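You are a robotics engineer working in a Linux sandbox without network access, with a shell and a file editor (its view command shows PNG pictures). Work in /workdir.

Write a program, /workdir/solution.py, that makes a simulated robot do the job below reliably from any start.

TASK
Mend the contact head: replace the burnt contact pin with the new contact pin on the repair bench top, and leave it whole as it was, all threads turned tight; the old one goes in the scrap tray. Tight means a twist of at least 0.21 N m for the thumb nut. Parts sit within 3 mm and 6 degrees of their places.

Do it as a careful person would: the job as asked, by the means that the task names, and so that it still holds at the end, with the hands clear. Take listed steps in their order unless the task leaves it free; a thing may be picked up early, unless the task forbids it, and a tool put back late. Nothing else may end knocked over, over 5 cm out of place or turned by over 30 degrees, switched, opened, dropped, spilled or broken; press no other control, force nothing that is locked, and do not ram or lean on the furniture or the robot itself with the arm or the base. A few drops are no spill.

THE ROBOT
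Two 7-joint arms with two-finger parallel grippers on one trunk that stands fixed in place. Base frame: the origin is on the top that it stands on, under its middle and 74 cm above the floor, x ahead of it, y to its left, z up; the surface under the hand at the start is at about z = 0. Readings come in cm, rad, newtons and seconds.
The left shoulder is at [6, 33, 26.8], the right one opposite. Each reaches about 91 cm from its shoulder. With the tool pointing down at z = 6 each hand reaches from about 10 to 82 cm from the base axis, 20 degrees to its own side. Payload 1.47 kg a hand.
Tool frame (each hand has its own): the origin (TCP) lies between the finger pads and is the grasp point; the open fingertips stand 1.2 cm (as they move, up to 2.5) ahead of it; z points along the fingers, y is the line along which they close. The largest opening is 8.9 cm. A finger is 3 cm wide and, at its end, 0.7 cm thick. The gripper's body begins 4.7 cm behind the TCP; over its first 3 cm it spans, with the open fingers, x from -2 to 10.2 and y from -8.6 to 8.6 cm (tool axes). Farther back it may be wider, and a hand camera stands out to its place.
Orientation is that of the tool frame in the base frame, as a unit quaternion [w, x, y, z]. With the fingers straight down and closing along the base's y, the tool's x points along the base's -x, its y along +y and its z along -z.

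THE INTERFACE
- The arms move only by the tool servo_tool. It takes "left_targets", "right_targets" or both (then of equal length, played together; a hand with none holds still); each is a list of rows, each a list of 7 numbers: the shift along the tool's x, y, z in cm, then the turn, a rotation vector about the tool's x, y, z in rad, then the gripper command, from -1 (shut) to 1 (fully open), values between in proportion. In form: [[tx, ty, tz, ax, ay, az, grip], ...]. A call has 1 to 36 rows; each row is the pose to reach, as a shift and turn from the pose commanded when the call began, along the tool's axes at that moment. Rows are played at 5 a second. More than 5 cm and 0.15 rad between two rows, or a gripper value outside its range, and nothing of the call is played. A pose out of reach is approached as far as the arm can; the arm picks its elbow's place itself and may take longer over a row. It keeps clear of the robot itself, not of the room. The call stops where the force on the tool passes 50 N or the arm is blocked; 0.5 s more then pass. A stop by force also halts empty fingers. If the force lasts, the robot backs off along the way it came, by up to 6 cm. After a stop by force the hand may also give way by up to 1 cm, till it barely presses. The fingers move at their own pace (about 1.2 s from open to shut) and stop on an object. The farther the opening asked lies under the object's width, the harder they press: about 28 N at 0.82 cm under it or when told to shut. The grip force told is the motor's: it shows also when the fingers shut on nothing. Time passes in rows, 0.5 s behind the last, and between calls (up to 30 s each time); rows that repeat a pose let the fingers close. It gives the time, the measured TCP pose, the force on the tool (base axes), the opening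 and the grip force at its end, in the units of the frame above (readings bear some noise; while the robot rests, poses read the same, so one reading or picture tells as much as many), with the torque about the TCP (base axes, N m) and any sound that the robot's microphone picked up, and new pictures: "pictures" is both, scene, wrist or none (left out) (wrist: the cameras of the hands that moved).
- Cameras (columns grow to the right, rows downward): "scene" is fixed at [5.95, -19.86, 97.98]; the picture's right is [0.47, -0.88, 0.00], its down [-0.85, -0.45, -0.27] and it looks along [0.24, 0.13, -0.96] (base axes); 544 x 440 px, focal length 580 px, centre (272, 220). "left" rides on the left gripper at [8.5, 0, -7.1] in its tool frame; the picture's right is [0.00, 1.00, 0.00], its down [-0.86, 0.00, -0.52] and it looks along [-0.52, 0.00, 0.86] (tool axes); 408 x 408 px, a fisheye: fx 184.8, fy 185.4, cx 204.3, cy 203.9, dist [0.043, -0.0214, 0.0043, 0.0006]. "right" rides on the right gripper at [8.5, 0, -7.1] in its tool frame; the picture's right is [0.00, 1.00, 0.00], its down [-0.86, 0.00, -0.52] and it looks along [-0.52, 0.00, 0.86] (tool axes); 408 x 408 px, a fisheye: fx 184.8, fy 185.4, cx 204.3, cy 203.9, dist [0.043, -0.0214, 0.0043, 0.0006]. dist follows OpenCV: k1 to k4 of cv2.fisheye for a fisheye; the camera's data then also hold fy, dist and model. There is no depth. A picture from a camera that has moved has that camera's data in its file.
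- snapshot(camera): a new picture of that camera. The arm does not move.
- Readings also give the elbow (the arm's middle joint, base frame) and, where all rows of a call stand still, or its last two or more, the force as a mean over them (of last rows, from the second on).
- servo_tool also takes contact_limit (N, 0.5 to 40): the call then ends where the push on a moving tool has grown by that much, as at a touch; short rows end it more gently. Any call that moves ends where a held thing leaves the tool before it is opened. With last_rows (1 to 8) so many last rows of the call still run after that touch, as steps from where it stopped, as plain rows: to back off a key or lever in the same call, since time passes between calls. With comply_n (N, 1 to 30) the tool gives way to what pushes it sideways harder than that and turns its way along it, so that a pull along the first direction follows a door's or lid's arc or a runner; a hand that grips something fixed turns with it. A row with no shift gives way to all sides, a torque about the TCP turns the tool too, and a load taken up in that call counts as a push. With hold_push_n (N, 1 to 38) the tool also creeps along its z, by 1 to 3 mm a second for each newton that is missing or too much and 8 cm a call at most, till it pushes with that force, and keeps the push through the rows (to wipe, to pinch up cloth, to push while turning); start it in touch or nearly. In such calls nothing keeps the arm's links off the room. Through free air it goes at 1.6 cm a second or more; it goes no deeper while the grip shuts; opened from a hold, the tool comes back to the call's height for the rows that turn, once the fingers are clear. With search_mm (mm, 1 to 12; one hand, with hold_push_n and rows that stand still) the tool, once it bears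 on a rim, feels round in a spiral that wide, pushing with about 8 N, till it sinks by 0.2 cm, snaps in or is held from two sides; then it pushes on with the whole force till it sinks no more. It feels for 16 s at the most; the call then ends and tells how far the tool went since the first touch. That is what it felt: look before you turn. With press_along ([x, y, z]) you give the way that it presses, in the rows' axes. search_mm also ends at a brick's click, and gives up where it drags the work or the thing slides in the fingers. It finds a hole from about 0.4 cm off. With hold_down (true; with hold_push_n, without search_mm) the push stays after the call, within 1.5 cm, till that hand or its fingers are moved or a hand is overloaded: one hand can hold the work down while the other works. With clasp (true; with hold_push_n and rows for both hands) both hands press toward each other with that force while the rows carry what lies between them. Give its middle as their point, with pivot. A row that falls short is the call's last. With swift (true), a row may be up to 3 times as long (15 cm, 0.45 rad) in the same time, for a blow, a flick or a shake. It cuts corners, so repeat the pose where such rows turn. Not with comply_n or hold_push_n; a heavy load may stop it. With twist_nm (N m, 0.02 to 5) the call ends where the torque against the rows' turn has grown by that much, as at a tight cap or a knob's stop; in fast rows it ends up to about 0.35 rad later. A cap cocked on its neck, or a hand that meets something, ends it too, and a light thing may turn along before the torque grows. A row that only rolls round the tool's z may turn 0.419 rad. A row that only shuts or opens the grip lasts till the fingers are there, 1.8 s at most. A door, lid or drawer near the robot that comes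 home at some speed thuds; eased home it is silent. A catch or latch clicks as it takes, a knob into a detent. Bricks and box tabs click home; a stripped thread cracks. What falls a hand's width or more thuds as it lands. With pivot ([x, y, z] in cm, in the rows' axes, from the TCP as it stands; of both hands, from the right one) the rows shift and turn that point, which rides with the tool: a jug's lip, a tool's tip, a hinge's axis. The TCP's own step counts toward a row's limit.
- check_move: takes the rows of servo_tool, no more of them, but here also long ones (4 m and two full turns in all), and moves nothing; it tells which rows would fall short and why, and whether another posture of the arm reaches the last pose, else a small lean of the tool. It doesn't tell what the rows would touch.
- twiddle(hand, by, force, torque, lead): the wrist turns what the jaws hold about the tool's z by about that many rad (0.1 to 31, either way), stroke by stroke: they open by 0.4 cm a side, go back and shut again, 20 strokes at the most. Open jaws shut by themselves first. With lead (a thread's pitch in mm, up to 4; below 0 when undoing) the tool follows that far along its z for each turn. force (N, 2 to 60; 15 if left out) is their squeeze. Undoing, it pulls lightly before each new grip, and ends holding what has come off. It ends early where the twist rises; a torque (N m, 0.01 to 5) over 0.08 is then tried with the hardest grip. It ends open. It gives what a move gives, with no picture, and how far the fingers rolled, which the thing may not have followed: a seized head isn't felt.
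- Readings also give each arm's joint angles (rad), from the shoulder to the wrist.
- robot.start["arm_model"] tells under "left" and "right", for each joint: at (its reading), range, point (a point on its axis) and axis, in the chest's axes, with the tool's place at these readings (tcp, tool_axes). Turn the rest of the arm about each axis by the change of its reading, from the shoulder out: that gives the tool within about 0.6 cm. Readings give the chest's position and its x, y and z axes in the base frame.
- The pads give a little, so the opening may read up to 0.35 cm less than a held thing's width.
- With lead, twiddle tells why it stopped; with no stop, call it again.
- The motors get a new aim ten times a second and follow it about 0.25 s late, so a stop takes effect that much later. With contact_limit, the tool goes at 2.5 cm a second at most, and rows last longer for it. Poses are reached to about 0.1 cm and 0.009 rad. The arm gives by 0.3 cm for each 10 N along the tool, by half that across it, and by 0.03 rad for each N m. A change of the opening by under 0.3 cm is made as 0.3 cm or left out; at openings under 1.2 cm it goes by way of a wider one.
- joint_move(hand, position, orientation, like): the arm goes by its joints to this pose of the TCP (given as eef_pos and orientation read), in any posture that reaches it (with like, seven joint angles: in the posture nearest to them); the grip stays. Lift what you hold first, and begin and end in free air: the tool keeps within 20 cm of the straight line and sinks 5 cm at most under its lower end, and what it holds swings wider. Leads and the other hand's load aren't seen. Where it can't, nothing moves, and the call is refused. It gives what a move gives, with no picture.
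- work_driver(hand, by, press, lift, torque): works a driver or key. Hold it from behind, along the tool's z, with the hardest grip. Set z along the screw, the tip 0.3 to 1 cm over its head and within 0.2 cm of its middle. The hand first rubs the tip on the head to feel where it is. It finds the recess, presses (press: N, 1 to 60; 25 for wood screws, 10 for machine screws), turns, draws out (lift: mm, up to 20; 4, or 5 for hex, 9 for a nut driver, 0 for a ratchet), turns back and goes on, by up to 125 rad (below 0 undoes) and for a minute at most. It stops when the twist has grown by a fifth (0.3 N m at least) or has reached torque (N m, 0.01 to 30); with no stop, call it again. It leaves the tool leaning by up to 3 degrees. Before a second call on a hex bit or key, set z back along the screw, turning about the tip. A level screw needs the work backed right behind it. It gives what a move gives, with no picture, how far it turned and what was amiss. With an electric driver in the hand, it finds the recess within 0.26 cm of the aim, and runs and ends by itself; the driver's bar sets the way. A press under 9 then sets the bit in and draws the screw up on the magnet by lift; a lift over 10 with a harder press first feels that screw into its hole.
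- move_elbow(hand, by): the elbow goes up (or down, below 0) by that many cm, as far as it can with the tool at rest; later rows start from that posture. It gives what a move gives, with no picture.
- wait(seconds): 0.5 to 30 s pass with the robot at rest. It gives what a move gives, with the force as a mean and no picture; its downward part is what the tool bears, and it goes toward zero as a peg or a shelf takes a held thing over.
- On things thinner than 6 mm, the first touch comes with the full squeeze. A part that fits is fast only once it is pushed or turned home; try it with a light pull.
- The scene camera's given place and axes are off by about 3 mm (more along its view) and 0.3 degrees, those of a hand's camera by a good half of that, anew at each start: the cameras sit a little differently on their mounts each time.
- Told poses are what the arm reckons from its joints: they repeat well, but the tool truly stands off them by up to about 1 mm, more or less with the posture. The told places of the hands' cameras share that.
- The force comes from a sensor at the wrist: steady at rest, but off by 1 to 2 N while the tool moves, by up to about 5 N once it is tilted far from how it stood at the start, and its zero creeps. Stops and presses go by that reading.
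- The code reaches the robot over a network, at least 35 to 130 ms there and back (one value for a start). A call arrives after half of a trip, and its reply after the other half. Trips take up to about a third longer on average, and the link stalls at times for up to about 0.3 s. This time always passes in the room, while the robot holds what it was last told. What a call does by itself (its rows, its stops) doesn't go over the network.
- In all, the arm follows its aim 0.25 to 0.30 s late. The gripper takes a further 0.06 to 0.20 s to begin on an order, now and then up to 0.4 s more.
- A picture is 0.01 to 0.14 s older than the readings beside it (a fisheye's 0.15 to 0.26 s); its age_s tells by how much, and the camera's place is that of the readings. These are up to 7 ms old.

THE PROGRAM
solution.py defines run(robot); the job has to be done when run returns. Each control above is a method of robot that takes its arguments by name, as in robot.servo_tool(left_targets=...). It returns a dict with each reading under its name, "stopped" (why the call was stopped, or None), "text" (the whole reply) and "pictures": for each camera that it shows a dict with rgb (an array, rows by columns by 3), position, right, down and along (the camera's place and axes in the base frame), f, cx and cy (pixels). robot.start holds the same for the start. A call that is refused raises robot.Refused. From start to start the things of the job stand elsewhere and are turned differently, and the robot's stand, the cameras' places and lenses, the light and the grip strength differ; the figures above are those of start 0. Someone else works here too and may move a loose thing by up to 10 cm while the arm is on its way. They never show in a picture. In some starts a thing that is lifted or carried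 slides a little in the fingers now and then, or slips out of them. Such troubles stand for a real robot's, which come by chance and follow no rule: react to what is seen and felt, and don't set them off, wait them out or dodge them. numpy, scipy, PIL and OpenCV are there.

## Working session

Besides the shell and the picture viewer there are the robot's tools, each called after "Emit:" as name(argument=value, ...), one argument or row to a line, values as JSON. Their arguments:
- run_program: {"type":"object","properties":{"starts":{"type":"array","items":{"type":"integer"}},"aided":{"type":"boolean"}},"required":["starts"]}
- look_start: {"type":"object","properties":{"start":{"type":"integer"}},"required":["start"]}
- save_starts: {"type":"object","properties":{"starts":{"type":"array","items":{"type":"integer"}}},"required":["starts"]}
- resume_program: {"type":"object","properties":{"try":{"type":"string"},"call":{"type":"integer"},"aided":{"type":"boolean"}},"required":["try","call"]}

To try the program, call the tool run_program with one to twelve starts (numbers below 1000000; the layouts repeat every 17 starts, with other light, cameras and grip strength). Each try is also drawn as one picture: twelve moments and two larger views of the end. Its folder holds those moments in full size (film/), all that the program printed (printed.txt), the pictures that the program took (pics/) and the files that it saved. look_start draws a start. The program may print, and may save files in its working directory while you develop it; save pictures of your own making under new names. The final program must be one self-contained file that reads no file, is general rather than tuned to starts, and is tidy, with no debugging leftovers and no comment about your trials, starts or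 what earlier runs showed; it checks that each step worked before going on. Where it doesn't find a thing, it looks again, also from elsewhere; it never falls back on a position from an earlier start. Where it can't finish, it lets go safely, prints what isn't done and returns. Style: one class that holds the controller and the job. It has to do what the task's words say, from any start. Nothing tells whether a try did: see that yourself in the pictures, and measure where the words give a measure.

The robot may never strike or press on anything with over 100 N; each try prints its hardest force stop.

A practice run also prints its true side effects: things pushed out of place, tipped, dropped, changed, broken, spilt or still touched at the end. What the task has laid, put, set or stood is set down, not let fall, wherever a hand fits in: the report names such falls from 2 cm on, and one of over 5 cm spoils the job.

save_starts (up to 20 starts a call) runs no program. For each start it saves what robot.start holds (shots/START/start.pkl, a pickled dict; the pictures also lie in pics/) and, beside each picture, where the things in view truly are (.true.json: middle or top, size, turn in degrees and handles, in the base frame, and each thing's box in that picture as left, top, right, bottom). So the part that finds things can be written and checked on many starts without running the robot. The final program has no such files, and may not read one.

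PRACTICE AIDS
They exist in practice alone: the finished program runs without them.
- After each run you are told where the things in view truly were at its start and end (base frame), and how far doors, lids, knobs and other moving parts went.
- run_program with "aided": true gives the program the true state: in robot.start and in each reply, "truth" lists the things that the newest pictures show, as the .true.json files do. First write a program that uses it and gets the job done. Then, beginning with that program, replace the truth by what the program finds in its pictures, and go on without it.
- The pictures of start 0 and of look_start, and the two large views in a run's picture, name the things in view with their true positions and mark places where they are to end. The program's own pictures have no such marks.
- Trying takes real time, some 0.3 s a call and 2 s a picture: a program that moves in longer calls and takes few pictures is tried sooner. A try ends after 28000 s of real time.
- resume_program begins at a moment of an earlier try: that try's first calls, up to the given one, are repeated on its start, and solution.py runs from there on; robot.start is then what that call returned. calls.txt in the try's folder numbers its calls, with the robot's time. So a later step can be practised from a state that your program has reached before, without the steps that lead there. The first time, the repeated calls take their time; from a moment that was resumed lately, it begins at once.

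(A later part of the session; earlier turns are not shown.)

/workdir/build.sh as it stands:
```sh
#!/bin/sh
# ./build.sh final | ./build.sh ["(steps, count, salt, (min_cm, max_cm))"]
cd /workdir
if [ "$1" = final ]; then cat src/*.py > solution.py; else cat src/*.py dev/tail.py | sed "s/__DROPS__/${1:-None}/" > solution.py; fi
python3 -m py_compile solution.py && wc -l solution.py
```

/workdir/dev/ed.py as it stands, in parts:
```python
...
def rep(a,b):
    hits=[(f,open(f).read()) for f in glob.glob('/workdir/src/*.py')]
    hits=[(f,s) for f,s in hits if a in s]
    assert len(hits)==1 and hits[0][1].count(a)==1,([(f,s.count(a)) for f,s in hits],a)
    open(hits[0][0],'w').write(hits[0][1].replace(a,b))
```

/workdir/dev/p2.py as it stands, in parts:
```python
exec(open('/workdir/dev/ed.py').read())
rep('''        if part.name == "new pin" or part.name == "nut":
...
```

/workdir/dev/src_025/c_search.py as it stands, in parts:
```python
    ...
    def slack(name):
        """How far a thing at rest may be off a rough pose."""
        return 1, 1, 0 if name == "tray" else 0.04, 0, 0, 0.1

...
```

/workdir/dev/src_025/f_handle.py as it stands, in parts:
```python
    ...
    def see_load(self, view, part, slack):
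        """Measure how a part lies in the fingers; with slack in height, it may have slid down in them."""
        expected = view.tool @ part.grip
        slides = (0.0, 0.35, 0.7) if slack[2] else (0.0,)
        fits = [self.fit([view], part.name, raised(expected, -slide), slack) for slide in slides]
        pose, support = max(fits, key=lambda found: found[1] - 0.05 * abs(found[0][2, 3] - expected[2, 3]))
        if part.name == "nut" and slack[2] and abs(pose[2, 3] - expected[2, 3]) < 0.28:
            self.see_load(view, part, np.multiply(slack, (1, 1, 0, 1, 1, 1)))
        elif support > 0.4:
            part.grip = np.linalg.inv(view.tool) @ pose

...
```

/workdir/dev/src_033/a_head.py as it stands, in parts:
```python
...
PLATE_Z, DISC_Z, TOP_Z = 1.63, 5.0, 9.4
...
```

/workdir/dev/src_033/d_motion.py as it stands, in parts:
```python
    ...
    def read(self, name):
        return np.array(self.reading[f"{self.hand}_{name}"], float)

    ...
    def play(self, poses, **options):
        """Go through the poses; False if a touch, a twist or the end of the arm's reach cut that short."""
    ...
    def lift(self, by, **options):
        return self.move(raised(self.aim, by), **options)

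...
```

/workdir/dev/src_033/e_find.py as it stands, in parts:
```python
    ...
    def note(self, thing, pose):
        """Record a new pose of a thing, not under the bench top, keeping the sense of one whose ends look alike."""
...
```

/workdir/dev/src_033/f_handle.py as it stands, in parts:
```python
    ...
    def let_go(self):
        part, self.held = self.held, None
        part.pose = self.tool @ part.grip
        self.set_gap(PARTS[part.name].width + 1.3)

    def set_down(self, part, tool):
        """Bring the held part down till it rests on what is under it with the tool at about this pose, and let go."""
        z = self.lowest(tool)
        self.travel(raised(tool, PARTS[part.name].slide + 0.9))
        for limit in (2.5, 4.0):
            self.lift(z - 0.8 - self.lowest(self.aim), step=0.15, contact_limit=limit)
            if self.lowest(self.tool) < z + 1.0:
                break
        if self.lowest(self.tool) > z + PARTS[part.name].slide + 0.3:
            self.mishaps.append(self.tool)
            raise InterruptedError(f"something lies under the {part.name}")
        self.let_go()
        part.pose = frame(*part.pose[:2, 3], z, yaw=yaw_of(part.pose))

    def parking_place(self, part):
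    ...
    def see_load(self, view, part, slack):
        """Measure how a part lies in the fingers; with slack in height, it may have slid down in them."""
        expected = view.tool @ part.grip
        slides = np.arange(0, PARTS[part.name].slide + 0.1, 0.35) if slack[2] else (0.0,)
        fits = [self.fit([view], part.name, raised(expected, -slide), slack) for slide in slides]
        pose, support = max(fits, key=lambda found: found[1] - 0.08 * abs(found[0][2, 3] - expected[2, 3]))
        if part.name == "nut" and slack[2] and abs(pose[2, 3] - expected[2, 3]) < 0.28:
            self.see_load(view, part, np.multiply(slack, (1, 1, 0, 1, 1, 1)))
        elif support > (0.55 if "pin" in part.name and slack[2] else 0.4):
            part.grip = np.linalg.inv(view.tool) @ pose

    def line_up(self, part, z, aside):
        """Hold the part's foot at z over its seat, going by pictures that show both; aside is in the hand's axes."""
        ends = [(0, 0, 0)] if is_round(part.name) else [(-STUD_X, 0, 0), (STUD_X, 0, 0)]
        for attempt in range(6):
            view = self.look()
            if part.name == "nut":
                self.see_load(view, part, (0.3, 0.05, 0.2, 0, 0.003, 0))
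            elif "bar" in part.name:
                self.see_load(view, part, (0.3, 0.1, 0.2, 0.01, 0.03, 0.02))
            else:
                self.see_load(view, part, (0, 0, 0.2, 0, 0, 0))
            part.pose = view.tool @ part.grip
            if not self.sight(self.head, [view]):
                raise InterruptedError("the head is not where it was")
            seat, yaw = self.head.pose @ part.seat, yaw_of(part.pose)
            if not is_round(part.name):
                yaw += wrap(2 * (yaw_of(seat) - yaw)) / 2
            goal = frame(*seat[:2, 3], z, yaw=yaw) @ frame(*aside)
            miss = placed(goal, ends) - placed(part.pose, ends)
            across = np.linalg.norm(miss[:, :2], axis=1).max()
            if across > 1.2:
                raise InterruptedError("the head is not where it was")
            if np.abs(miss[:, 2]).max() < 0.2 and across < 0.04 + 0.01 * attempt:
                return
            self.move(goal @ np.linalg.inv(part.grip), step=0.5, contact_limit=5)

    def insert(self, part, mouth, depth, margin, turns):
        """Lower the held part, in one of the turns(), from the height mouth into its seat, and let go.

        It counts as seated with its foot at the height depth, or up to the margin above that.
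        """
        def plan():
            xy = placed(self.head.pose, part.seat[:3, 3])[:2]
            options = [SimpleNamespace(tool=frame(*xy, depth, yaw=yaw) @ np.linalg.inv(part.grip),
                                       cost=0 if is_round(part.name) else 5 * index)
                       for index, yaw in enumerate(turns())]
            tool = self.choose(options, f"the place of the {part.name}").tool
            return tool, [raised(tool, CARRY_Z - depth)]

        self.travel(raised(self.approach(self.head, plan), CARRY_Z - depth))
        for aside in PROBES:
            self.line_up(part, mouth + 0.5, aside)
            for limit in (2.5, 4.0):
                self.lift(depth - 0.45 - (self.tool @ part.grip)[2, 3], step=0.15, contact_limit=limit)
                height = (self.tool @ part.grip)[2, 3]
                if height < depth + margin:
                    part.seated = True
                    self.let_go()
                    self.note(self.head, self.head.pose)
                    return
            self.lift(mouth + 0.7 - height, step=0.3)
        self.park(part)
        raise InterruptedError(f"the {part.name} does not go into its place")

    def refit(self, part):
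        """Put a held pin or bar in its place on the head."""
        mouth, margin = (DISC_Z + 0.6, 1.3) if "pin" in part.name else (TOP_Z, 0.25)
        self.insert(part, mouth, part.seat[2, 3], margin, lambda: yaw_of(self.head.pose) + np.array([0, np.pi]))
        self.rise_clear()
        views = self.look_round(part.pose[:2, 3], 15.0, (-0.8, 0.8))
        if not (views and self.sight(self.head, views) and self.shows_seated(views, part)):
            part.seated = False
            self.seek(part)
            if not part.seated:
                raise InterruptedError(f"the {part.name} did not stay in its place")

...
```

```bash
cd /workdir; grep -l "search_mm" runs/*/calls.txt dev/*.py dev/*/*.py 2>/dev/null | head; head -3 runs/033_start19/calls.txt | cut -c1-200; sed -n '305,312p' runs/033_start19/calls.txt | cut -c1-200; sed -n '/> insert new pin/,/did not stay/p' runs/033_start19/trace.txt | grep "grip \[\|fit head\|line_up" | head -24; for r in 031_start117 032_start1 032_start14 033_start23; do echo $r; grep -A400 "> insert new pin" runs/$r/trace.txt | sed '/> carry guide/,$d' | grep "servo [12][0-9] .*changed\|servo 3[0-9] .*changed" | cut -c1-80; done
```

```text
1 2.9 s servo_tool
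2 5.9 s servo_tool
3 8.7 s servo_tool
305 505.4 s snapshot
306 508.7 s servo_tool
307 509.9 s wait
308 510.0 s snapshot
309 512.9 s servo_tool
310 514.0 s servo_tool
311 515.7 s servo_tool
312 516.8 s wait
        fit head [20.66 13.97 0.00|yaw 90.2 tilt 0.0] 0.91
      > line_up new pin
          grip [0.02 0.04 5.75|yaw 0.0 tilt 0.0]
          fit head [20.66 13.97 -0.01|yaw 90.2 tilt 0.0] 0.92
          grip [0.02 0.04 5.80|yaw 0.0 tilt 0.0]
          fit head [20.64 14.00 0.00|yaw 90.2 tilt 0.0] 0.94
      > line_up new pin
          grip [0.02 0.04 5.84|yaw 0.0 tilt 0.0]
          fit head [20.66 14.00 0.02|yaw 90.2 tilt 0.0] 0.95
      > line_up new pin
          grip [0.02 0.04 5.85|yaw 0.0 tilt 0.0]
          fit head [20.64 14.02 0.02|yaw 90.2 tilt 0.0] 0.95
          grip [0.02 0.04 6.66|yaw 0.0 tilt 0.0]
          fit head [20.66 14.00 -0.01|yaw 90.2 tilt 0.0] 0.95
          grip [0.02 0.04 6.66|yaw 0.0 tilt 0.0]
          fit head [20.64 14.02 -0.01|yaw 90.2 tilt 0.0] 0.94
          grip [0.02 0.04 6.66|yaw 0.0 tilt 0.0]
          fit head [20.64 14.00 -0.01|yaw 90.2 tilt 0.0] 0.94
      fit head [20.65 13.99 -0.01|yaw 90.2 tilt 0.0] 0.98
        fit head [20.65 13.99 0.01|yaw 90.3 tilt 0.0] 0.98
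        fit head [20.65 13.99 0.01|yaw 90.2 tilt 0.0] 0.89
      > line_up new pin
          grip [-0.06 -0.00 5.76|yaw 0.0 tilt 0.0]
          fit head [20.67 13.99 0.02|yaw 90.2 tilt 0.0] 0.90
031_start117
      #242 390 servo 22 [20.91, -8.89, 10.7] F [0.3, 0.2, -1.0] Tz 0.01 gap 1.18
      #243 391 servo 14 [20.9, -8.89, 10.66] F [0.3, 0.3, -0.8] Tz 0.0 gap 1.18 
      #250 399 servo 23 [20.92, -8.87, 10.79] F [0.2, 0.3, -0.8] Tz 0.0 gap 1.18
      #251 400 servo 15 [20.94, -8.82, 10.77] F [0.2, -0.3, 0.1] Tz 0.0 gap 1.18
      #261 409 servo 23 [20.94, -8.68, 10.83] F [0.3, 0.1, 0.1] Tz 0.0 gap 1.18 
      #262 411 servo 16 [20.94, -8.66, 10.83] F [0.1, 0.0, 0.0] Tz 0.0 gap 1.18 
      #269 418 servo 23 [20.86, -8.96, 10.63] F [-0.4, 0.4, -0.9] Tz 0.01 gap 1.
      #270 422 servo 14 [20.86, -8.93, 9.03] F [0.3, 0.1, 0.3] Tz 0.01 gap 1.18 
032_start1
      #249 397 servo 23 [28.13, -19.99, 10.69] F [-0.6, -0.1, 0.5] Tz -0.01 gap 
      #250 398 servo 14 [28.15, -19.97, 10.69] F [-0.6, -0.5, 0.5] Tz -0.01 gap 
      #260 408 servo 23 [28.08, -19.93, 10.69] F [-0.6, -0.2, 0.2] Tz -0.01 gap 
      #261 409 servo 14 [28.12, -19.9, 10.69] F [-0.3, -0.2, 0.2] Tz -0.01 gap 1
      #274 420 servo 23 [28.21, -20.04, 10.71] F [-0.2, -0.2, 0.4] Tz -0.01 gap 
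      #275 422 servo 15 [28.24, -20.02, 10.71] F [-0.1, -0.5, 0.2] Tz -0.01 gap 
      #288 433 servo 23 [28.01, -19.89, 10.58] F [-0.2, 0.2, -1.0] Tz 0.0 gap 1.
      #289 434 servo 13 [28.01, -19.88, 10.56] F [0.2, -0.1, -0.6] Tz -0.02 gap 
      #296 442 servo 23 [28.09, -19.91, 10.63] F [-0.6, 0.2, -0.7] Tz -0.02 gap 
      #297 443 servo 14 [28.06, -19.88, 10.58] F [-0.8, 0.2, 0.0] Tz -0.01 gap 1
      #310 455 servo 23 [28.07, -19.97, 10.64] F [-0.5, 0.8, -0.5] Tz -0.01 gap 
      #311 456 servo 14 [28.04, -19.92, 10.57] F [-0.6, 0.5, -0.1] Tz 0.0 gap 1.
      #324 468 servo 23 [28.25, -20.14, 10.72] F [-0.5, -0.2, 0.3] Tz -0.01 gap 
      #325 469 servo 15 [28.28, -20.13, 10.72] F [-0.6, -0.2, 0.0] Tz -0.01 gap 
      #332 477 servo 23 [27.94, -19.82, 10.55] F [2.0, -2.1, -1.2] Tz -0.01 gap 
      #333 478 servo 14 [27.92, -19.79, 10.25] F [0.9, -0.2, -0.6] Tz -0.01 gap 
032_start14
    #340 532 servo 28 [50.65, -36.3, 2.55] F [-0.1, -1.0, 0.0] Tz -0.01 gap 1.21
    #388 604 servo 28 [52.73, -36.09, 4.49] F [-0.3, -1.5, 0.5] Tz 0.13 gap 1.15
      #450 674 servo 23 [27.96, -19.62, 10.68] F [-0.7, -0.8, 0.0] Tz 0.01 gap 1
      #451 675 servo 15 [27.9, -19.61, 10.64] F [-1.1, -0.8, -0.9] Tz 0.01 gap 1
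      #464 687 servo 23 [28.02, -19.67, 10.74] F [-0.4, -1.0, 0.5] Tz 0.01 gap 1
      #465 688 servo 14 [28.03, -19.66, 10.74] F [-0.7, -0.8, 0.7] Tz 0.01 gap 1
      #484 705 servo 23 [28.12, -19.75, 10.76] F [-0.3, -0.8, 0.4] Tz 0.0 gap 1.
      #485 706 servo 14 [28.11, -19.74, 10.76] F [-0.7, -0.8, 0.6] Tz 0.0 gap 1.
      #504 723 servo 23 [27.91, -19.59, 10.58] F [-1.5, -0.8, -0.9] Tz 0.01 gap 
      #505 724 servo 12 [27.92, -19.57, 10.58] F [-1.2, -0.8, -0.7] Tz 0.01 gap 
      #518 737 servo 23 [28.07, -19.59, 10.78] F [-0.2, -0.8, -0.1] Tz 0.01 gap 
      #519 738 servo 14 [28.07, -19.59, 10.78] F [-0.7, -1.2, 0.4] Tz 0.0 gap 1.
      #526 747 servo 23 [27.95, -19.7, 10.73] F [-0.9, -1.0, -0.1] Tz 0.0 gap 1.
      #527 748 servo 13 [27.93, -19.66, 10.69] F [-1.1, -0.7, 0.0] Tz 0.0 gap 1.
      #534 756 servo 23 [28.2, -19.8, 10.76] F [-0.3, -1.1, 0.1] Tz 0.01 gap 1.2
      #535 757 servo 14 [28.21, -19.8, 10.76] F [-0.5, -1.1, 0.2] Tz 0.0 gap 1.2
      #542 766 servo 23 [27.85, -19.52, 10.66] F [-0.2, -1.9, -0.4] Tz 0.0 gap 1
      #543 767 servo 13 [27.85, -19.56, 10.62] F [-0.6, -2.1, -0.2] Tz 0.0 gap 1
      #550 776 servo 23 [28.35, -19.82, 10.74] F [-0.2, -1.3, 0.2] Tz 0.0 gap 1.
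      #551 777 servo 13 [28.32, -19.83, 10.74] F [-0.7, -1.6, 0.4] Tz 0.0 gap 1.
      #558 785 servo 23 [27.8, -19.39, 10.76] F [-0.2, -1.0, 0.0] Tz 0.0 gap 1.2
      #559 786 servo 14 [27.81, -19.38, 10.76] F [-0.7, -1.2, 0.1] Tz 0.0 gap 1.
        #565 801 servo 28 [36.74, -10.46, 5.76] F [0.0, -1.1, -0.2] Tz 0.01 gap 
      #599 837 servo 22 [27.94, -19.66, 10.69] F [-0.4, -1.2, -1.0] Tz 0.02 gap 
      #600 838 servo 14 [27.98, -19.64, 10.69] F [-1.3, -0.9, -0.5] Tz 0.02 gap 
      #604 844 servo 24 [27.94, -19.64, 10.62] F [-1.4, -1.1, -1.0] Tz 0.02 gap 
      #605 848 servo 14 [27.93, -19.64, 8.99] F [-0.7, -1.3, 0.2] Tz 0.03 gap 1.
033_start23
      #284 478 servo 22 [20.82, 11.11, 10.69] F [0.4, 0.1, -0.5] Tz 0.0 gap 1.2 
      #285 479 servo 15 [20.82, 11.14, 10.66] F [0.2, 0.5, 0.3] Tz 0.0 gap 1.2 2
      #292 487 servo 22 [20.7, 11.09, 10.72] F [0.4, -0.4, 0.9] Tz 0.0 gap 1.2 2
      #293 489 servo 15 [20.71, 11.09, 10.72] F [0.2, -0.1, 1.1] Tz 0.01 gap 1.2
      #303 499 servo 23 [20.79, 11.0, 10.71] F [0.3, -0.4, 0.0] Tz 0.01 gap 1.2 
      #304 500 servo 15 [20.8, 10.99, 10.71] F [0.3, 0.0, 0.3] Tz 0.01 gap 1.2 2
      #311 511 servo 23 [20.74, 11.31, 8.96] F [0.4, -0.5, 0.5] Tz 0.01 gap 1.2 
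```

```bash
cd /workdir; cat > solution.py <<'E'
import numpy as np
def run(robot):
    g=2*0.2/8.88-1
    def go(rows,**k):
        return robot.servo_tool(left_targets=[[*r,0,0,0,g] for r in rows],**k)
    def show(t,o,full=False):
        print(t,round(o['clock'],1),o['left_eef_pos'],o['left_ft_force'],o['left_finger_gap'],o['stopped'],[(k,v) for k,v in o.items() if not k.startswith(('left','right','chest','truth','pict','text','clock','stopped'))])
        if full: print(o['text'])
    def truth():
        o=robot.snapshot(camera='left'); t=o['truth']; t=t['things'] if isinstance(t,dict) else t
        print('   ',[(x['name'][:9],x['centre'],x['tilt']) for x in t if 'centre' in x and ('pin' in x['name'] or 'body' in x['name']) and 'burnt' not in x['name']])
    first=True
    for dx,dy in ((0,0),(0.25,0),(0,0.25),(-0.25,-0.2),(0,0)):
        if dx or dy: show('shift',go([(dx,dy,0)]*2))
        o=go([(0,0,0.15*k) for k in range(1,24)],contact_limit=2.5); show('touch',o)
        o=go([(0,0,0)]*2,hold_push_n=6,search_mm=5); show('search',o,first); first=False
        truth()
        dz=11.8-o['left_eef_pos'][2]
        o=go([(0,0,-dz*k/10) for k in range(1,11)]); show('up',o)
E
```

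```text
(no output)
```

Emit:
resume_program(
  try="033_start19",
  call=307,
  aided=true,
)

```text
start 19: the program ran to its end; ended at 575 s after 23 calls; force stops 0; side effects: ch pin2 is still touched; picture: runs/034_start19/film.png
truly, at the start (base frame, cm): contact pin middle [20.8, 16.8, 6.3], turned -90.0 degrees; contact pin middle [20.8, 14.0, 6.3], turned -90.0 degrees; contact pin middle [19.0, -16.0, 3.1], turned 9.0 degrees; guide bar middle [20.8, 14.0, 6.1], turned -90.0 degrees; clamp bar middle [20.8, 14.0, 7.0], turned -90.0 degrees; thumb nut middle [20.8, 21.6, 8.1], turned -90.0 degrees; thumb nut middle [20.8, 6.4, 8.1], turned -90.0 degrees; burnt contact pin middle [20.8, 11.2, 6.3], turned -90.0 degrees; scrap tray top [31.8, 35.0, 0.4], turned -90.0 degrees; leaflet middle [56.1, 21.9, 13.3], turned -91.0 degrees; scrap tray middle [31.8, 35.0, 1.3], turned -90.0 degrees; contact head body middle [20.8, 14.0, 4.6], turned -90.0 degrees
truly, at the end (base frame, cm): contact pin middle [20.7, 16.8, 6.3], turned -89.0 degrees; contact pin middle [20.7, 14.0, 6.3], turned -89.0 degrees; contact pin middle [20.7, 11.2, 9.2], turned 36.0 degrees; guide bar middle [36.1, 52.7, 0.5], turned 33.0 degrees; clamp bar middle [37.3, -10.0, 0.4], turned -114.0 degrees; thumb nut middle [34.3, 21.6, 0.8], turned -99.0 degrees; thumb nut middle [34.2, 6.3, 0.8], turned -98.0 degrees; burnt contact pin middle [31.8, 34.9, 3.5], turned -22.0 degrees; scrap tray top [31.8, 35.0, 0.4], turned -90.0 degrees; contact head body middle [20.7, 14.0, 4.6], turned -90.0 degrees; scrap tray middle [31.8, 35.0, 1.3], turned -90.0 degrees; leaflet middle [56.1, 21.9, 13.3], turned -91.0 degrees
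anded pose is now the measured one [('the left tool went since the first touch', [-0.08, 0.2, -1.79])]
    [('contact p', [20.7, 16.8, 6.3], 0), ('contact p', [20.7, 14.0, 6.3], 0), ('contact p', [20.7, 11.3, 6.3], 0), ('contact h', [20.7, 14.0, 4.6], 0)]
up 539.5 [20.64, 11.44, 11.78] [0.1, -0.3, -0.3] 1.21 None []
shift 540.5 [20.43, 11.47, 11.76] [0.2, -0.4, -0.1] 1.21 None []
touch 543.0 [20.45, 11.45, 10.7] [0.3, -0.2, 0.8] 1.21 stopped in row 9 (left hand): the force on the tool changed by as much as was asked; the commanded pose now lies on the row's line, as far along as the tool got []
search 547.6 [20.67, 11.37, 8.89] [-0.2, -0.1, 1.2] 1.21 stopped in row 2 (left hand): it sank and bears again, or is held from two sides; the commanded pose is now the measured one [('the left tool went since the first touch', [0.2, -0.05, -1.8])]
    [('contact p', [20.7, 16.8, 6.3], 0), ('contact p', [20.7, 14.0, 6.3], 0), ('contact p', [20.7, 11.2, 6.3], 0), ('contact h', [20.7, 14.0, 4.6], 0)]
up 550.4 [20.65, 11.35, 11.85] [0.2, -0.6, -0.6] 1.21 None []
shift 551.4 [20.84, 11.6, 11.81] [0.1, -0.2, -0.2] 1.21 None []
touch 554.0 [20.86, 11.57, 10.71] [0.1, -0.3, 0.7] 1.21 stopped in row 10 (left hand): the force on the tool changed by as much as was asked; the commanded pose now lies on the row's line, as far along as the tool got []
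search 559.3 [20.67, 11.41, 8.88] [0.3, -0.4, 1.0] 1.21 stopped in row 2 (left hand): it sank and bears again, or is held from two sides; the commanded pose is now the measured one [('the left tool went since the first touch', [-0.22, -0.12, -1.8])]
    [('contact p', [20.7, 16.8, 6.3], 0), ('contact p', [20.7, 14.0, 6.3], 0), ('contact p', [20.7, 11.2, 6.3], 0), ('contact h', [20.7, 14.0, 4.6], 0)]
up 562.1 [20.65, 11.46, 11.81] [0.7, -0.5, -0.6] 1.21 None []
touch 567.0 [20.72, 11.39, 8.91] [-0.1, -0.4, 1.0] 1.21 stopped in row 21 (left hand): the force on the tool changed by as much as was asked; the commanded pose now lies on the row's line, as far along as the tool got []
search 571.9 [20.6, 11.32, 8.9] [0.2, -0.1, 0.8] 1.21 stopped in row 2 (left hand): it sank and bears again, or is held from two sides; the commanded pose is now the measured one [('the left tool went since the first touch', [-0.13, -0.04, 0.01])]
    [('contact p', [20.7, 16.8, 6.3], 0), ('contact p', [20.7, 14.0, 6.3], 0), ('contact p', [20.7, 11.2, 6.3], 1), ('contact h', [20.7, 14.0, 4.6], 0)]
up 574.6 [20.56, 11.39, 11.77] [0.0, -0.3, -0.4] 1.21 None []
```

```bash
cd /workdir; head -12 runs/034_start19/printed.txt | cut -c1-700; for p in "nut" "guide bar" "clamp bar"; do echo; echo $p; for f in runs/03[1-3]_*/trace.txt runs/02[89]_*/trace.txt; do python3 - "$f" "$p" <<'E'
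import sys,re
t=open(sys.argv[1]).read(); p=sys.argv[2]
print(*[s.count('> line_up '+p) for s in [re.split(r'> carry|> insert',x)[0] for x in t.split('> insert '+p)[1:]] if s.count('> line_up '+p)],end=' ',sep=',')
E
done; done
```

```text
touch 512.6 [20.75, 11.28, 10.56] [0.0, -0.4, -0.2] 1.21 stopped in row 11 (left hand): the force on the tool changed by as much as was asked; the commanded pose now lies on the row's line, as far along as the tool got []
search 525.3 [20.68, 11.43, 8.92] [-0.3, -1.0, 0.9] 1.21 stopped in row 2 (left hand): it sank and bears again, or is held from two sides; the commanded pose is now the measured one [('the left tool went since the first touch', [-0.03, 0.19, 0.0])]
clock: 525.3
left_eef_pos: [20.68, 11.43, 8.92]
left_orientation: [-0.003, -0.707, 0.707, -0.002]
left_ft_force: [-0.3, -1.0, 0.9]
left_mean force: [0.25, 0.54, 4.19]
left_wrist_torque: [0.05, 0.08, -0.01]
left_finger_gap: 1.21
left_grasp_force: 25.2
left_joint angles: [0.66, -0.525, 0.37, 2.944, 0.288, 0.709, -0.806]
left_elbow: [-3.41, 37.9, 54.6]

nut
1,1 1,1 1,1 1,1 1,1 1,1 1,1 1,1 1,1 1,1 1,3 1,1 1,1 1,1 1,2  1,1  1,1 1,1 1,1 1,1 1,1 1,1 1,1 1,1 1,1 1,1 1,1 1,1 1,1 1,1 1 1,1 1,1 4,8 1,1 1,1 1,1 1,1 1,1  1,1  1,1  1,1 1,1 2,2 1 1,2 1,1 1,1 2 1,1,1  1,1 1,1,1 
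guide bar
1 1 1 1 1 1 2 1 1 1 1 1 1 1 1  1 1 1 1 1 1 1 1 1 1 1 1 1 1 1 1 1 1 1 1 1 1 1 1 1 1 1  1  1 1 1 1 1 1 1 1 1  1 1 
clamp bar
1 1 1 1 1 1 1 1 1 1 1 1 1 1 1  1  1 1 1 1 1 1 1 1 1 1 1 1 1 1 1 1 1 1 1,1 1 1 1 1 1 1  1  1 1 1 1 1 1 1 1 1  2 1 
```

```bash
cd /workdir; for f in runs/03[1-3]_*/trace.txt runs/02[89]_*/trace.txt; do n=$(grep -c '> line_up nut' $f); if [ $n -gt 3 ]; then echo $f $n; sed -n '/> screw_on nut/,$p' $f | grep "line_up\|grip \[\|changed by\|> insert" | cut -c1-90 | awk '/grip/{g=$0; next} /changed/{if(g){print g; g=""} print; next} /insert/{print}' | head -34; fi; done 2>&1 | cut -c1-100 | head -90
cat > solution.py <<'E'
import numpy as np
def run(robot):
    g=2*0.2/8.88-1
    def go(rows,**k):
        return robot.servo_tool(left_targets=[[*r,0,0,0,g] for r in rows],**k)
    def show(t,o,full=False):
        print(t,round(o['clock'],1),o['left_eef_pos'],o['left_ft_force'],o['left_finger_gap'],o['stopped'],[(k,v) for k,v in o.items() if not k.startswith(('left','right','chest','truth','pict','text','clock','stopped'))])
    def truth():
        o=robot.snapshot(camera='left'); t=o['truth']; t=t['things'] if isinstance(t,dict) else t
        print('   ',[(x['name'][:9],x['centre'],x['tilt']) for x in t if 'centre' in x and ('pin' in x['name'] or 'body' in x['name']) and 'burnt' not in x['name']][2:])
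    for dx,dy in ((0,1.3),(0,-0.8)):
        if dx or dy: show('shift',go([(dx,dy,0)]*2))
        o=go([(0,0,0.15*k) for k in range(1,24)],contact_limit=2.5); show('touch',o)
        o=go([(0,0,0)]*2,hold_push_n=6,search_mm=5); show('search',o)
        truth()
        dz=11.8-o['left_eef_pos'][2]
        o=go([(0,0,-dz*k/10) for k in range(1,11)]); show('up',o)
E
```

```text
runs/032_start0/trace.txt 4
    > insert nut
    > insert nut
runs/028_start13/trace.txt 12
    > insert nut
    > insert nut
    > insert nut
runs/029_start11/trace.txt 4
    > insert nut
    > insert nut
    > insert nut
```

Emit:
resume_program(
  try="033_start19",
  call=307,
  aided=true,
)

```text
start 19: the program ran to its end; ended at 547 s after 10 calls; force stops 0; side effects: ch pin2 is still touched; picture: runs/035_start19/film.png
truly, at the start (base frame, cm): contact pin middle [20.8, 16.8, 6.3], turned -90.0 degrees; contact pin middle [20.8, 14.0, 6.3], turned -90.0 degrees; contact pin middle [19.0, -16.0, 3.1], turned 9.0 degrees; guide bar middle [20.8, 14.0, 6.1], turned -90.0 degrees; clamp bar middle [20.8, 14.0, 7.0], turned -90.0 degrees; thumb nut middle [20.8, 21.6, 8.1], turned -90.0 degrees; thumb nut middle [20.8, 6.4, 8.1], turned -90.0 degrees; burnt contact pin middle [20.8, 11.2, 6.3], turned -90.0 degrees; scrap tray top [31.8, 35.0, 0.4], turned -90.0 degrees; leaflet middle [56.1, 21.9, 13.3], turned -91.0 degrees; scrap tray middle [31.8, 35.0, 1.3], turned -90.0 degrees; contact head body middle [20.8, 14.0, 4.6], turned -90.0 degrees
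truly, at the end (base frame, cm): contact pin middle [20.7, 16.8, 6.3], turned -89.0 degrees; contact pin middle [20.7, 14.0, 6.3], turned -89.0 degrees; contact pin middle [20.7, 11.2, 9.2], turned 32.0 degrees; guide bar middle [36.1, 52.7, 0.5], turned 33.0 degrees; clamp bar middle [37.3, -10.0, 0.4], turned -114.0 degrees; thumb nut middle [34.3, 21.6, 0.8], turned -99.0 degrees; thumb nut middle [34.2, 6.3, 0.8], turned -98.0 degrees; burnt contact pin middle [31.8, 34.9, 3.5], turned -22.0 degrees; scrap tray top [31.8, 35.0, 0.4], turned -90.0 degrees; contact head body middle [20.7, 14.0, 4.6], turned -90.0 degrees; scrap tray middle [31.8, 35.0, 1.3], turned -90.0 degrees; leaflet middle [56.1, 21.9, 13.3], turned -91.0 degrees
shift 510.9 [19.42, 11.2, 11.84] [0.2, -0.4, -0.2] 1.21 None []
touch 513.4 [19.44, 11.15, 10.72] [-0.3, 0.0, 1.2] 1.21 stopped in row 10 (left hand): the force on the tool changed by as much as was asked; the commanded pose now lies on the row's line, as far along as the tool got []
search 530.5 [19.63, 11.69, 10.73] [-1.2, -0.3, 5.0] 1.21 None [('the left tool went since the first touch', [0.15, 0.53, 0.0])]
    [('contact h', [20.7, 14.0, 4.6], 0)]
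up 533.3 [19.68, 11.72, 11.49] [0.4, -0.5, -0.2] 1.21 None []
shift 534.4 [20.51, 11.68, 11.55] [0.1, -0.5, -0.2] 1.21 None []
touch 536.5 [20.5, 11.66, 10.73] [0.7, 0.0, 0.8] 1.21 stopped in row 7 (left hand): the force on the tool changed by as much as was asked; the commanded pose now lies on the row's line, as far along as the tool got []
search 543.9 [20.63, 11.39, 8.91] [1.0, -0.2, 0.8] 1.21 stopped in row 2 (left hand): it sank and bears again, or is held from two sides; the commanded pose is now the measured one [('the left tool went since the first touch', [0.1, -0.31, -1.79])]
    [('contact p', [20.7, 11.2, 6.3], 0), ('contact h', [20.7, 14.0, 4.6], 0)]
up 546.6 [20.61, 11.37, 11.8] [0.0, -0.2, -0.5] 1.21 None []
```

```bash
cd /workdir; python3 - <<'E'
exec(open('/workdir/dev/ed.py').read())
rep('''        elif support > (0.55 if "pin" in part.name and slack[2] else 0.4):''','''        elif support > 0.4:''')
rep('''            else:
                self.see_load(view, part, (0, 0, 0.2, 0, 0, 0))
''','')
rep('''    def insert(self, part, mouth, depth, margin, turns):
        """Lower the held part, in one of the turns(), from the height mouth into its seat, and let go.

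        It counts as seated with its foot at the height depth, or up to the margin above that.
        """
''','''    def sinks(self, part, depth, margin):
        """Lower the held part till it rests; True if its foot gets to within the margin of the height depth.

        A pin that rests higher feels round for its socket.
        """
        for limit in (2.5, 4.0):
            self.lift(depth - 0.45 - (self.tool @ part.grip)[2, 3], step=0.15, contact_limit=limit)
            if (self.tool @ part.grip)[2, 3] < depth + margin:
                return True
        if "pin" in part.name:
            self.play([self.aim] * 2, hold_push_n=6, search_mm=5)
            self.aim = self.tool
        return "it sank" in (self.reading["stopped"] or "")

    def insert(self, part, mouth, depth, margin, turns):
        """Lower the held part, in one of the turns(), from the height mouth till it sinks into its seat, and let go."""
''')
rep('''            for limit in (2.5, 4.0):
                self.lift(depth - 0.45 - (self.tool @ part.grip)[2, 3], step=0.15, contact_limit=limit)
                height = (self.tool @ part.grip)[2, 3]
                if height < depth + margin:
                    part.seated = True
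                    self.let_go()
                    self.note(self.head, self.head.pose)
                    return
            self.lift(mouth + 0.7 - height, step=0.3)
''','''            if self.sinks(part, depth, margin):
                part.seated = True
                self.let_go()
                self.note(self.head, self.head.pose)
                return
            self.lift(mouth + 0.7 - (self.tool @ part.grip)[2, 3], step=0.3)
''')
rep('''(DISC_Z + 0.6, 1.3) if "pin" in part.name''','''(DISC_Z + 2.2, 1.3) if "pin" in part.name''')
E
awk 'length>120' src/*.py; sed -n '/def see_load/,/def refit/p' src/f_handle.py; grep -h "TRUE contact pin" runs/03[1-3]_*/trace.txt | awk '{print $(NF-2)}' | sort -n | uniq -c | head -20; cat dev/slips.py | head -30
```

```text
    def see_load(self, view, part, slack):
        """Measure how a part lies in the fingers; with slack in height, it may have slid down in them."""
        expected = view.tool @ part.grip
        slides = np.arange(0, PARTS[part.name].slide + 0.1, 0.35) if slack[2] else (0.0,)
        fits = [self.fit([view], part.name, raised(expected, -slide), slack) for slide in slides]
        pose, support = max(fits, key=lambda found: found[1] - 0.08 * abs(found[0][2, 3] - expected[2, 3]))
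        if part.name == "nut" and slack[2] and abs(pose[2, 3] - expected[2, 3]) < 0.28:
            self.see_load(view, part, np.multiply(slack, (1, 1, 0, 1, 1, 1)))
        elif support > 0.4:
            part.grip = np.linalg.inv(view.tool) @ pose

    def line_up(self, part, z, aside):
        """Hold the part's foot at z over its seat, going by pictures that show both; aside is in the hand's axes."""
        ends = [(0, 0, 0)] if is_round(part.name) else [(-STUD_X, 0, 0), (STUD_X, 0, 0)]
        for attempt in range(6):
            view = self.look()
            if part.name == "nut":
                self.see_load(view, part, (0.3, 0.05, 0.2, 0, 0.003, 0))
            elif "bar" in part.name:
                self.see_load(view, part, (0.3, 0.1, 0.2, 0.01, 0.03, 0.02))
            part.pose = view.tool @ part.grip
            if not self.sight(self.head, [view]):
                raise InterruptedError("the head is not where it was")
            seat, yaw = self.head.pose @ part.seat, yaw_of(part.pose)
            if not is_round(part.name):
                yaw += wrap(2 * (yaw_of(seat) - yaw)) / 2
            goal = frame(*seat[:2, 3], z, yaw=yaw) @ frame(*aside)
            miss = placed(goal, ends) - placed(part.pose, ends)
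            across = np.linalg.norm(miss[:, :2], axis=1).max()
            if across > 1.2:
                raise InterruptedError("the head is not where it was")
            if np.abs(miss[:, 2]).max() < 0.2 and across < 0.04 + 0.01 * attempt:
                return
            self.move(goal @ np.linalg.inv(part.grip), step=0.5, contact_limit=5)

    def sinks(self, part, depth, margin):
        """Lower the held part till it rests; True if its foot gets to within the margin of the height depth.

        A pin that rests higher feels round for its socket.
        """
        for limit in (2.5, 4.0):
            self.lift(depth - 0.45 - (self.tool @ part.grip)[2, 3], step=0.15, contact_limit=limit)
            if (self.tool @ part.grip)[2, 3] < depth + margin:
                return True
        if "pin" in part.name:
            self.play([self.aim] * 2, hold_push_n=6, search_mm=5)
            self.aim = self.tool
        return "it sank" in (self.reading["stopped"] or "")

    def insert(self, part, mouth, depth, margin, turns):
        """Lower the held part, in one of the turns(), from the height mouth till it sinks into its seat, and let go."""
        def plan():
            xy = placed(self.head.pose, part.seat[:3, 3])[:2]
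            options = [SimpleNamespace(tool=frame(*xy, depth, yaw=yaw) @ np.linalg.inv(part.grip),
                                       cost=0 if is_round(part.name) else 5 * index)
                       for index, yaw in enumerate(turns())]
            tool = self.choose(options, f"the place of the {part.name}").tool
            return tool, [raised(tool, CARRY_Z - depth)]

        self.travel(raised(self.approach(self.head, plan), CARRY_Z - depth))
        for aside in PROBES:
            self.line_up(part, mouth + 0.5, aside)
            if self.sinks(part, depth, margin):
                part.seated = True
                self.let_go()
                self.note(self.head, self.head.pose)
                return
            self.lift(mouth + 0.7 - (self.tool @ part.grip)[2, 3], step=0.3)
        self.park(part)
        raise InterruptedError(f"the {part.name} does not go into its place")

    def refit(self, part):
    362 0
     18 1
     11 95
import sys,glob,re
for d in sorted(glob.glob('/workdir/runs/%s_start*'%sys.argv[1]),key=lambda d:int(d.split('start')[1])):
    T=open(d+'/trace.txt').read().split('\n'); g=''
    for i,l in enumerate(T):
        if ' grasp [' in l: g=l.strip()
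        if 'slipped out' in l and not any('INJECTED' in x for x in T[i-3:i]):
            srv=[x.strip() for x in T[i-4:i] if 'servo' in x][-1]
            ctx=[x.strip() for x in T[:i] if x.strip().startswith('>')][-1]
            print(d.split('start')[1],ctx,'|',g[6:50],'|',re.sub(r' Tz \S+| J5-7 \S+ \S+ \S+| F \[.*?\]','',srv)[:110])
```

```bash
cd /workdir; cp -r src dev/src_036; ./build.sh
```

```text
1668 solution.py
```

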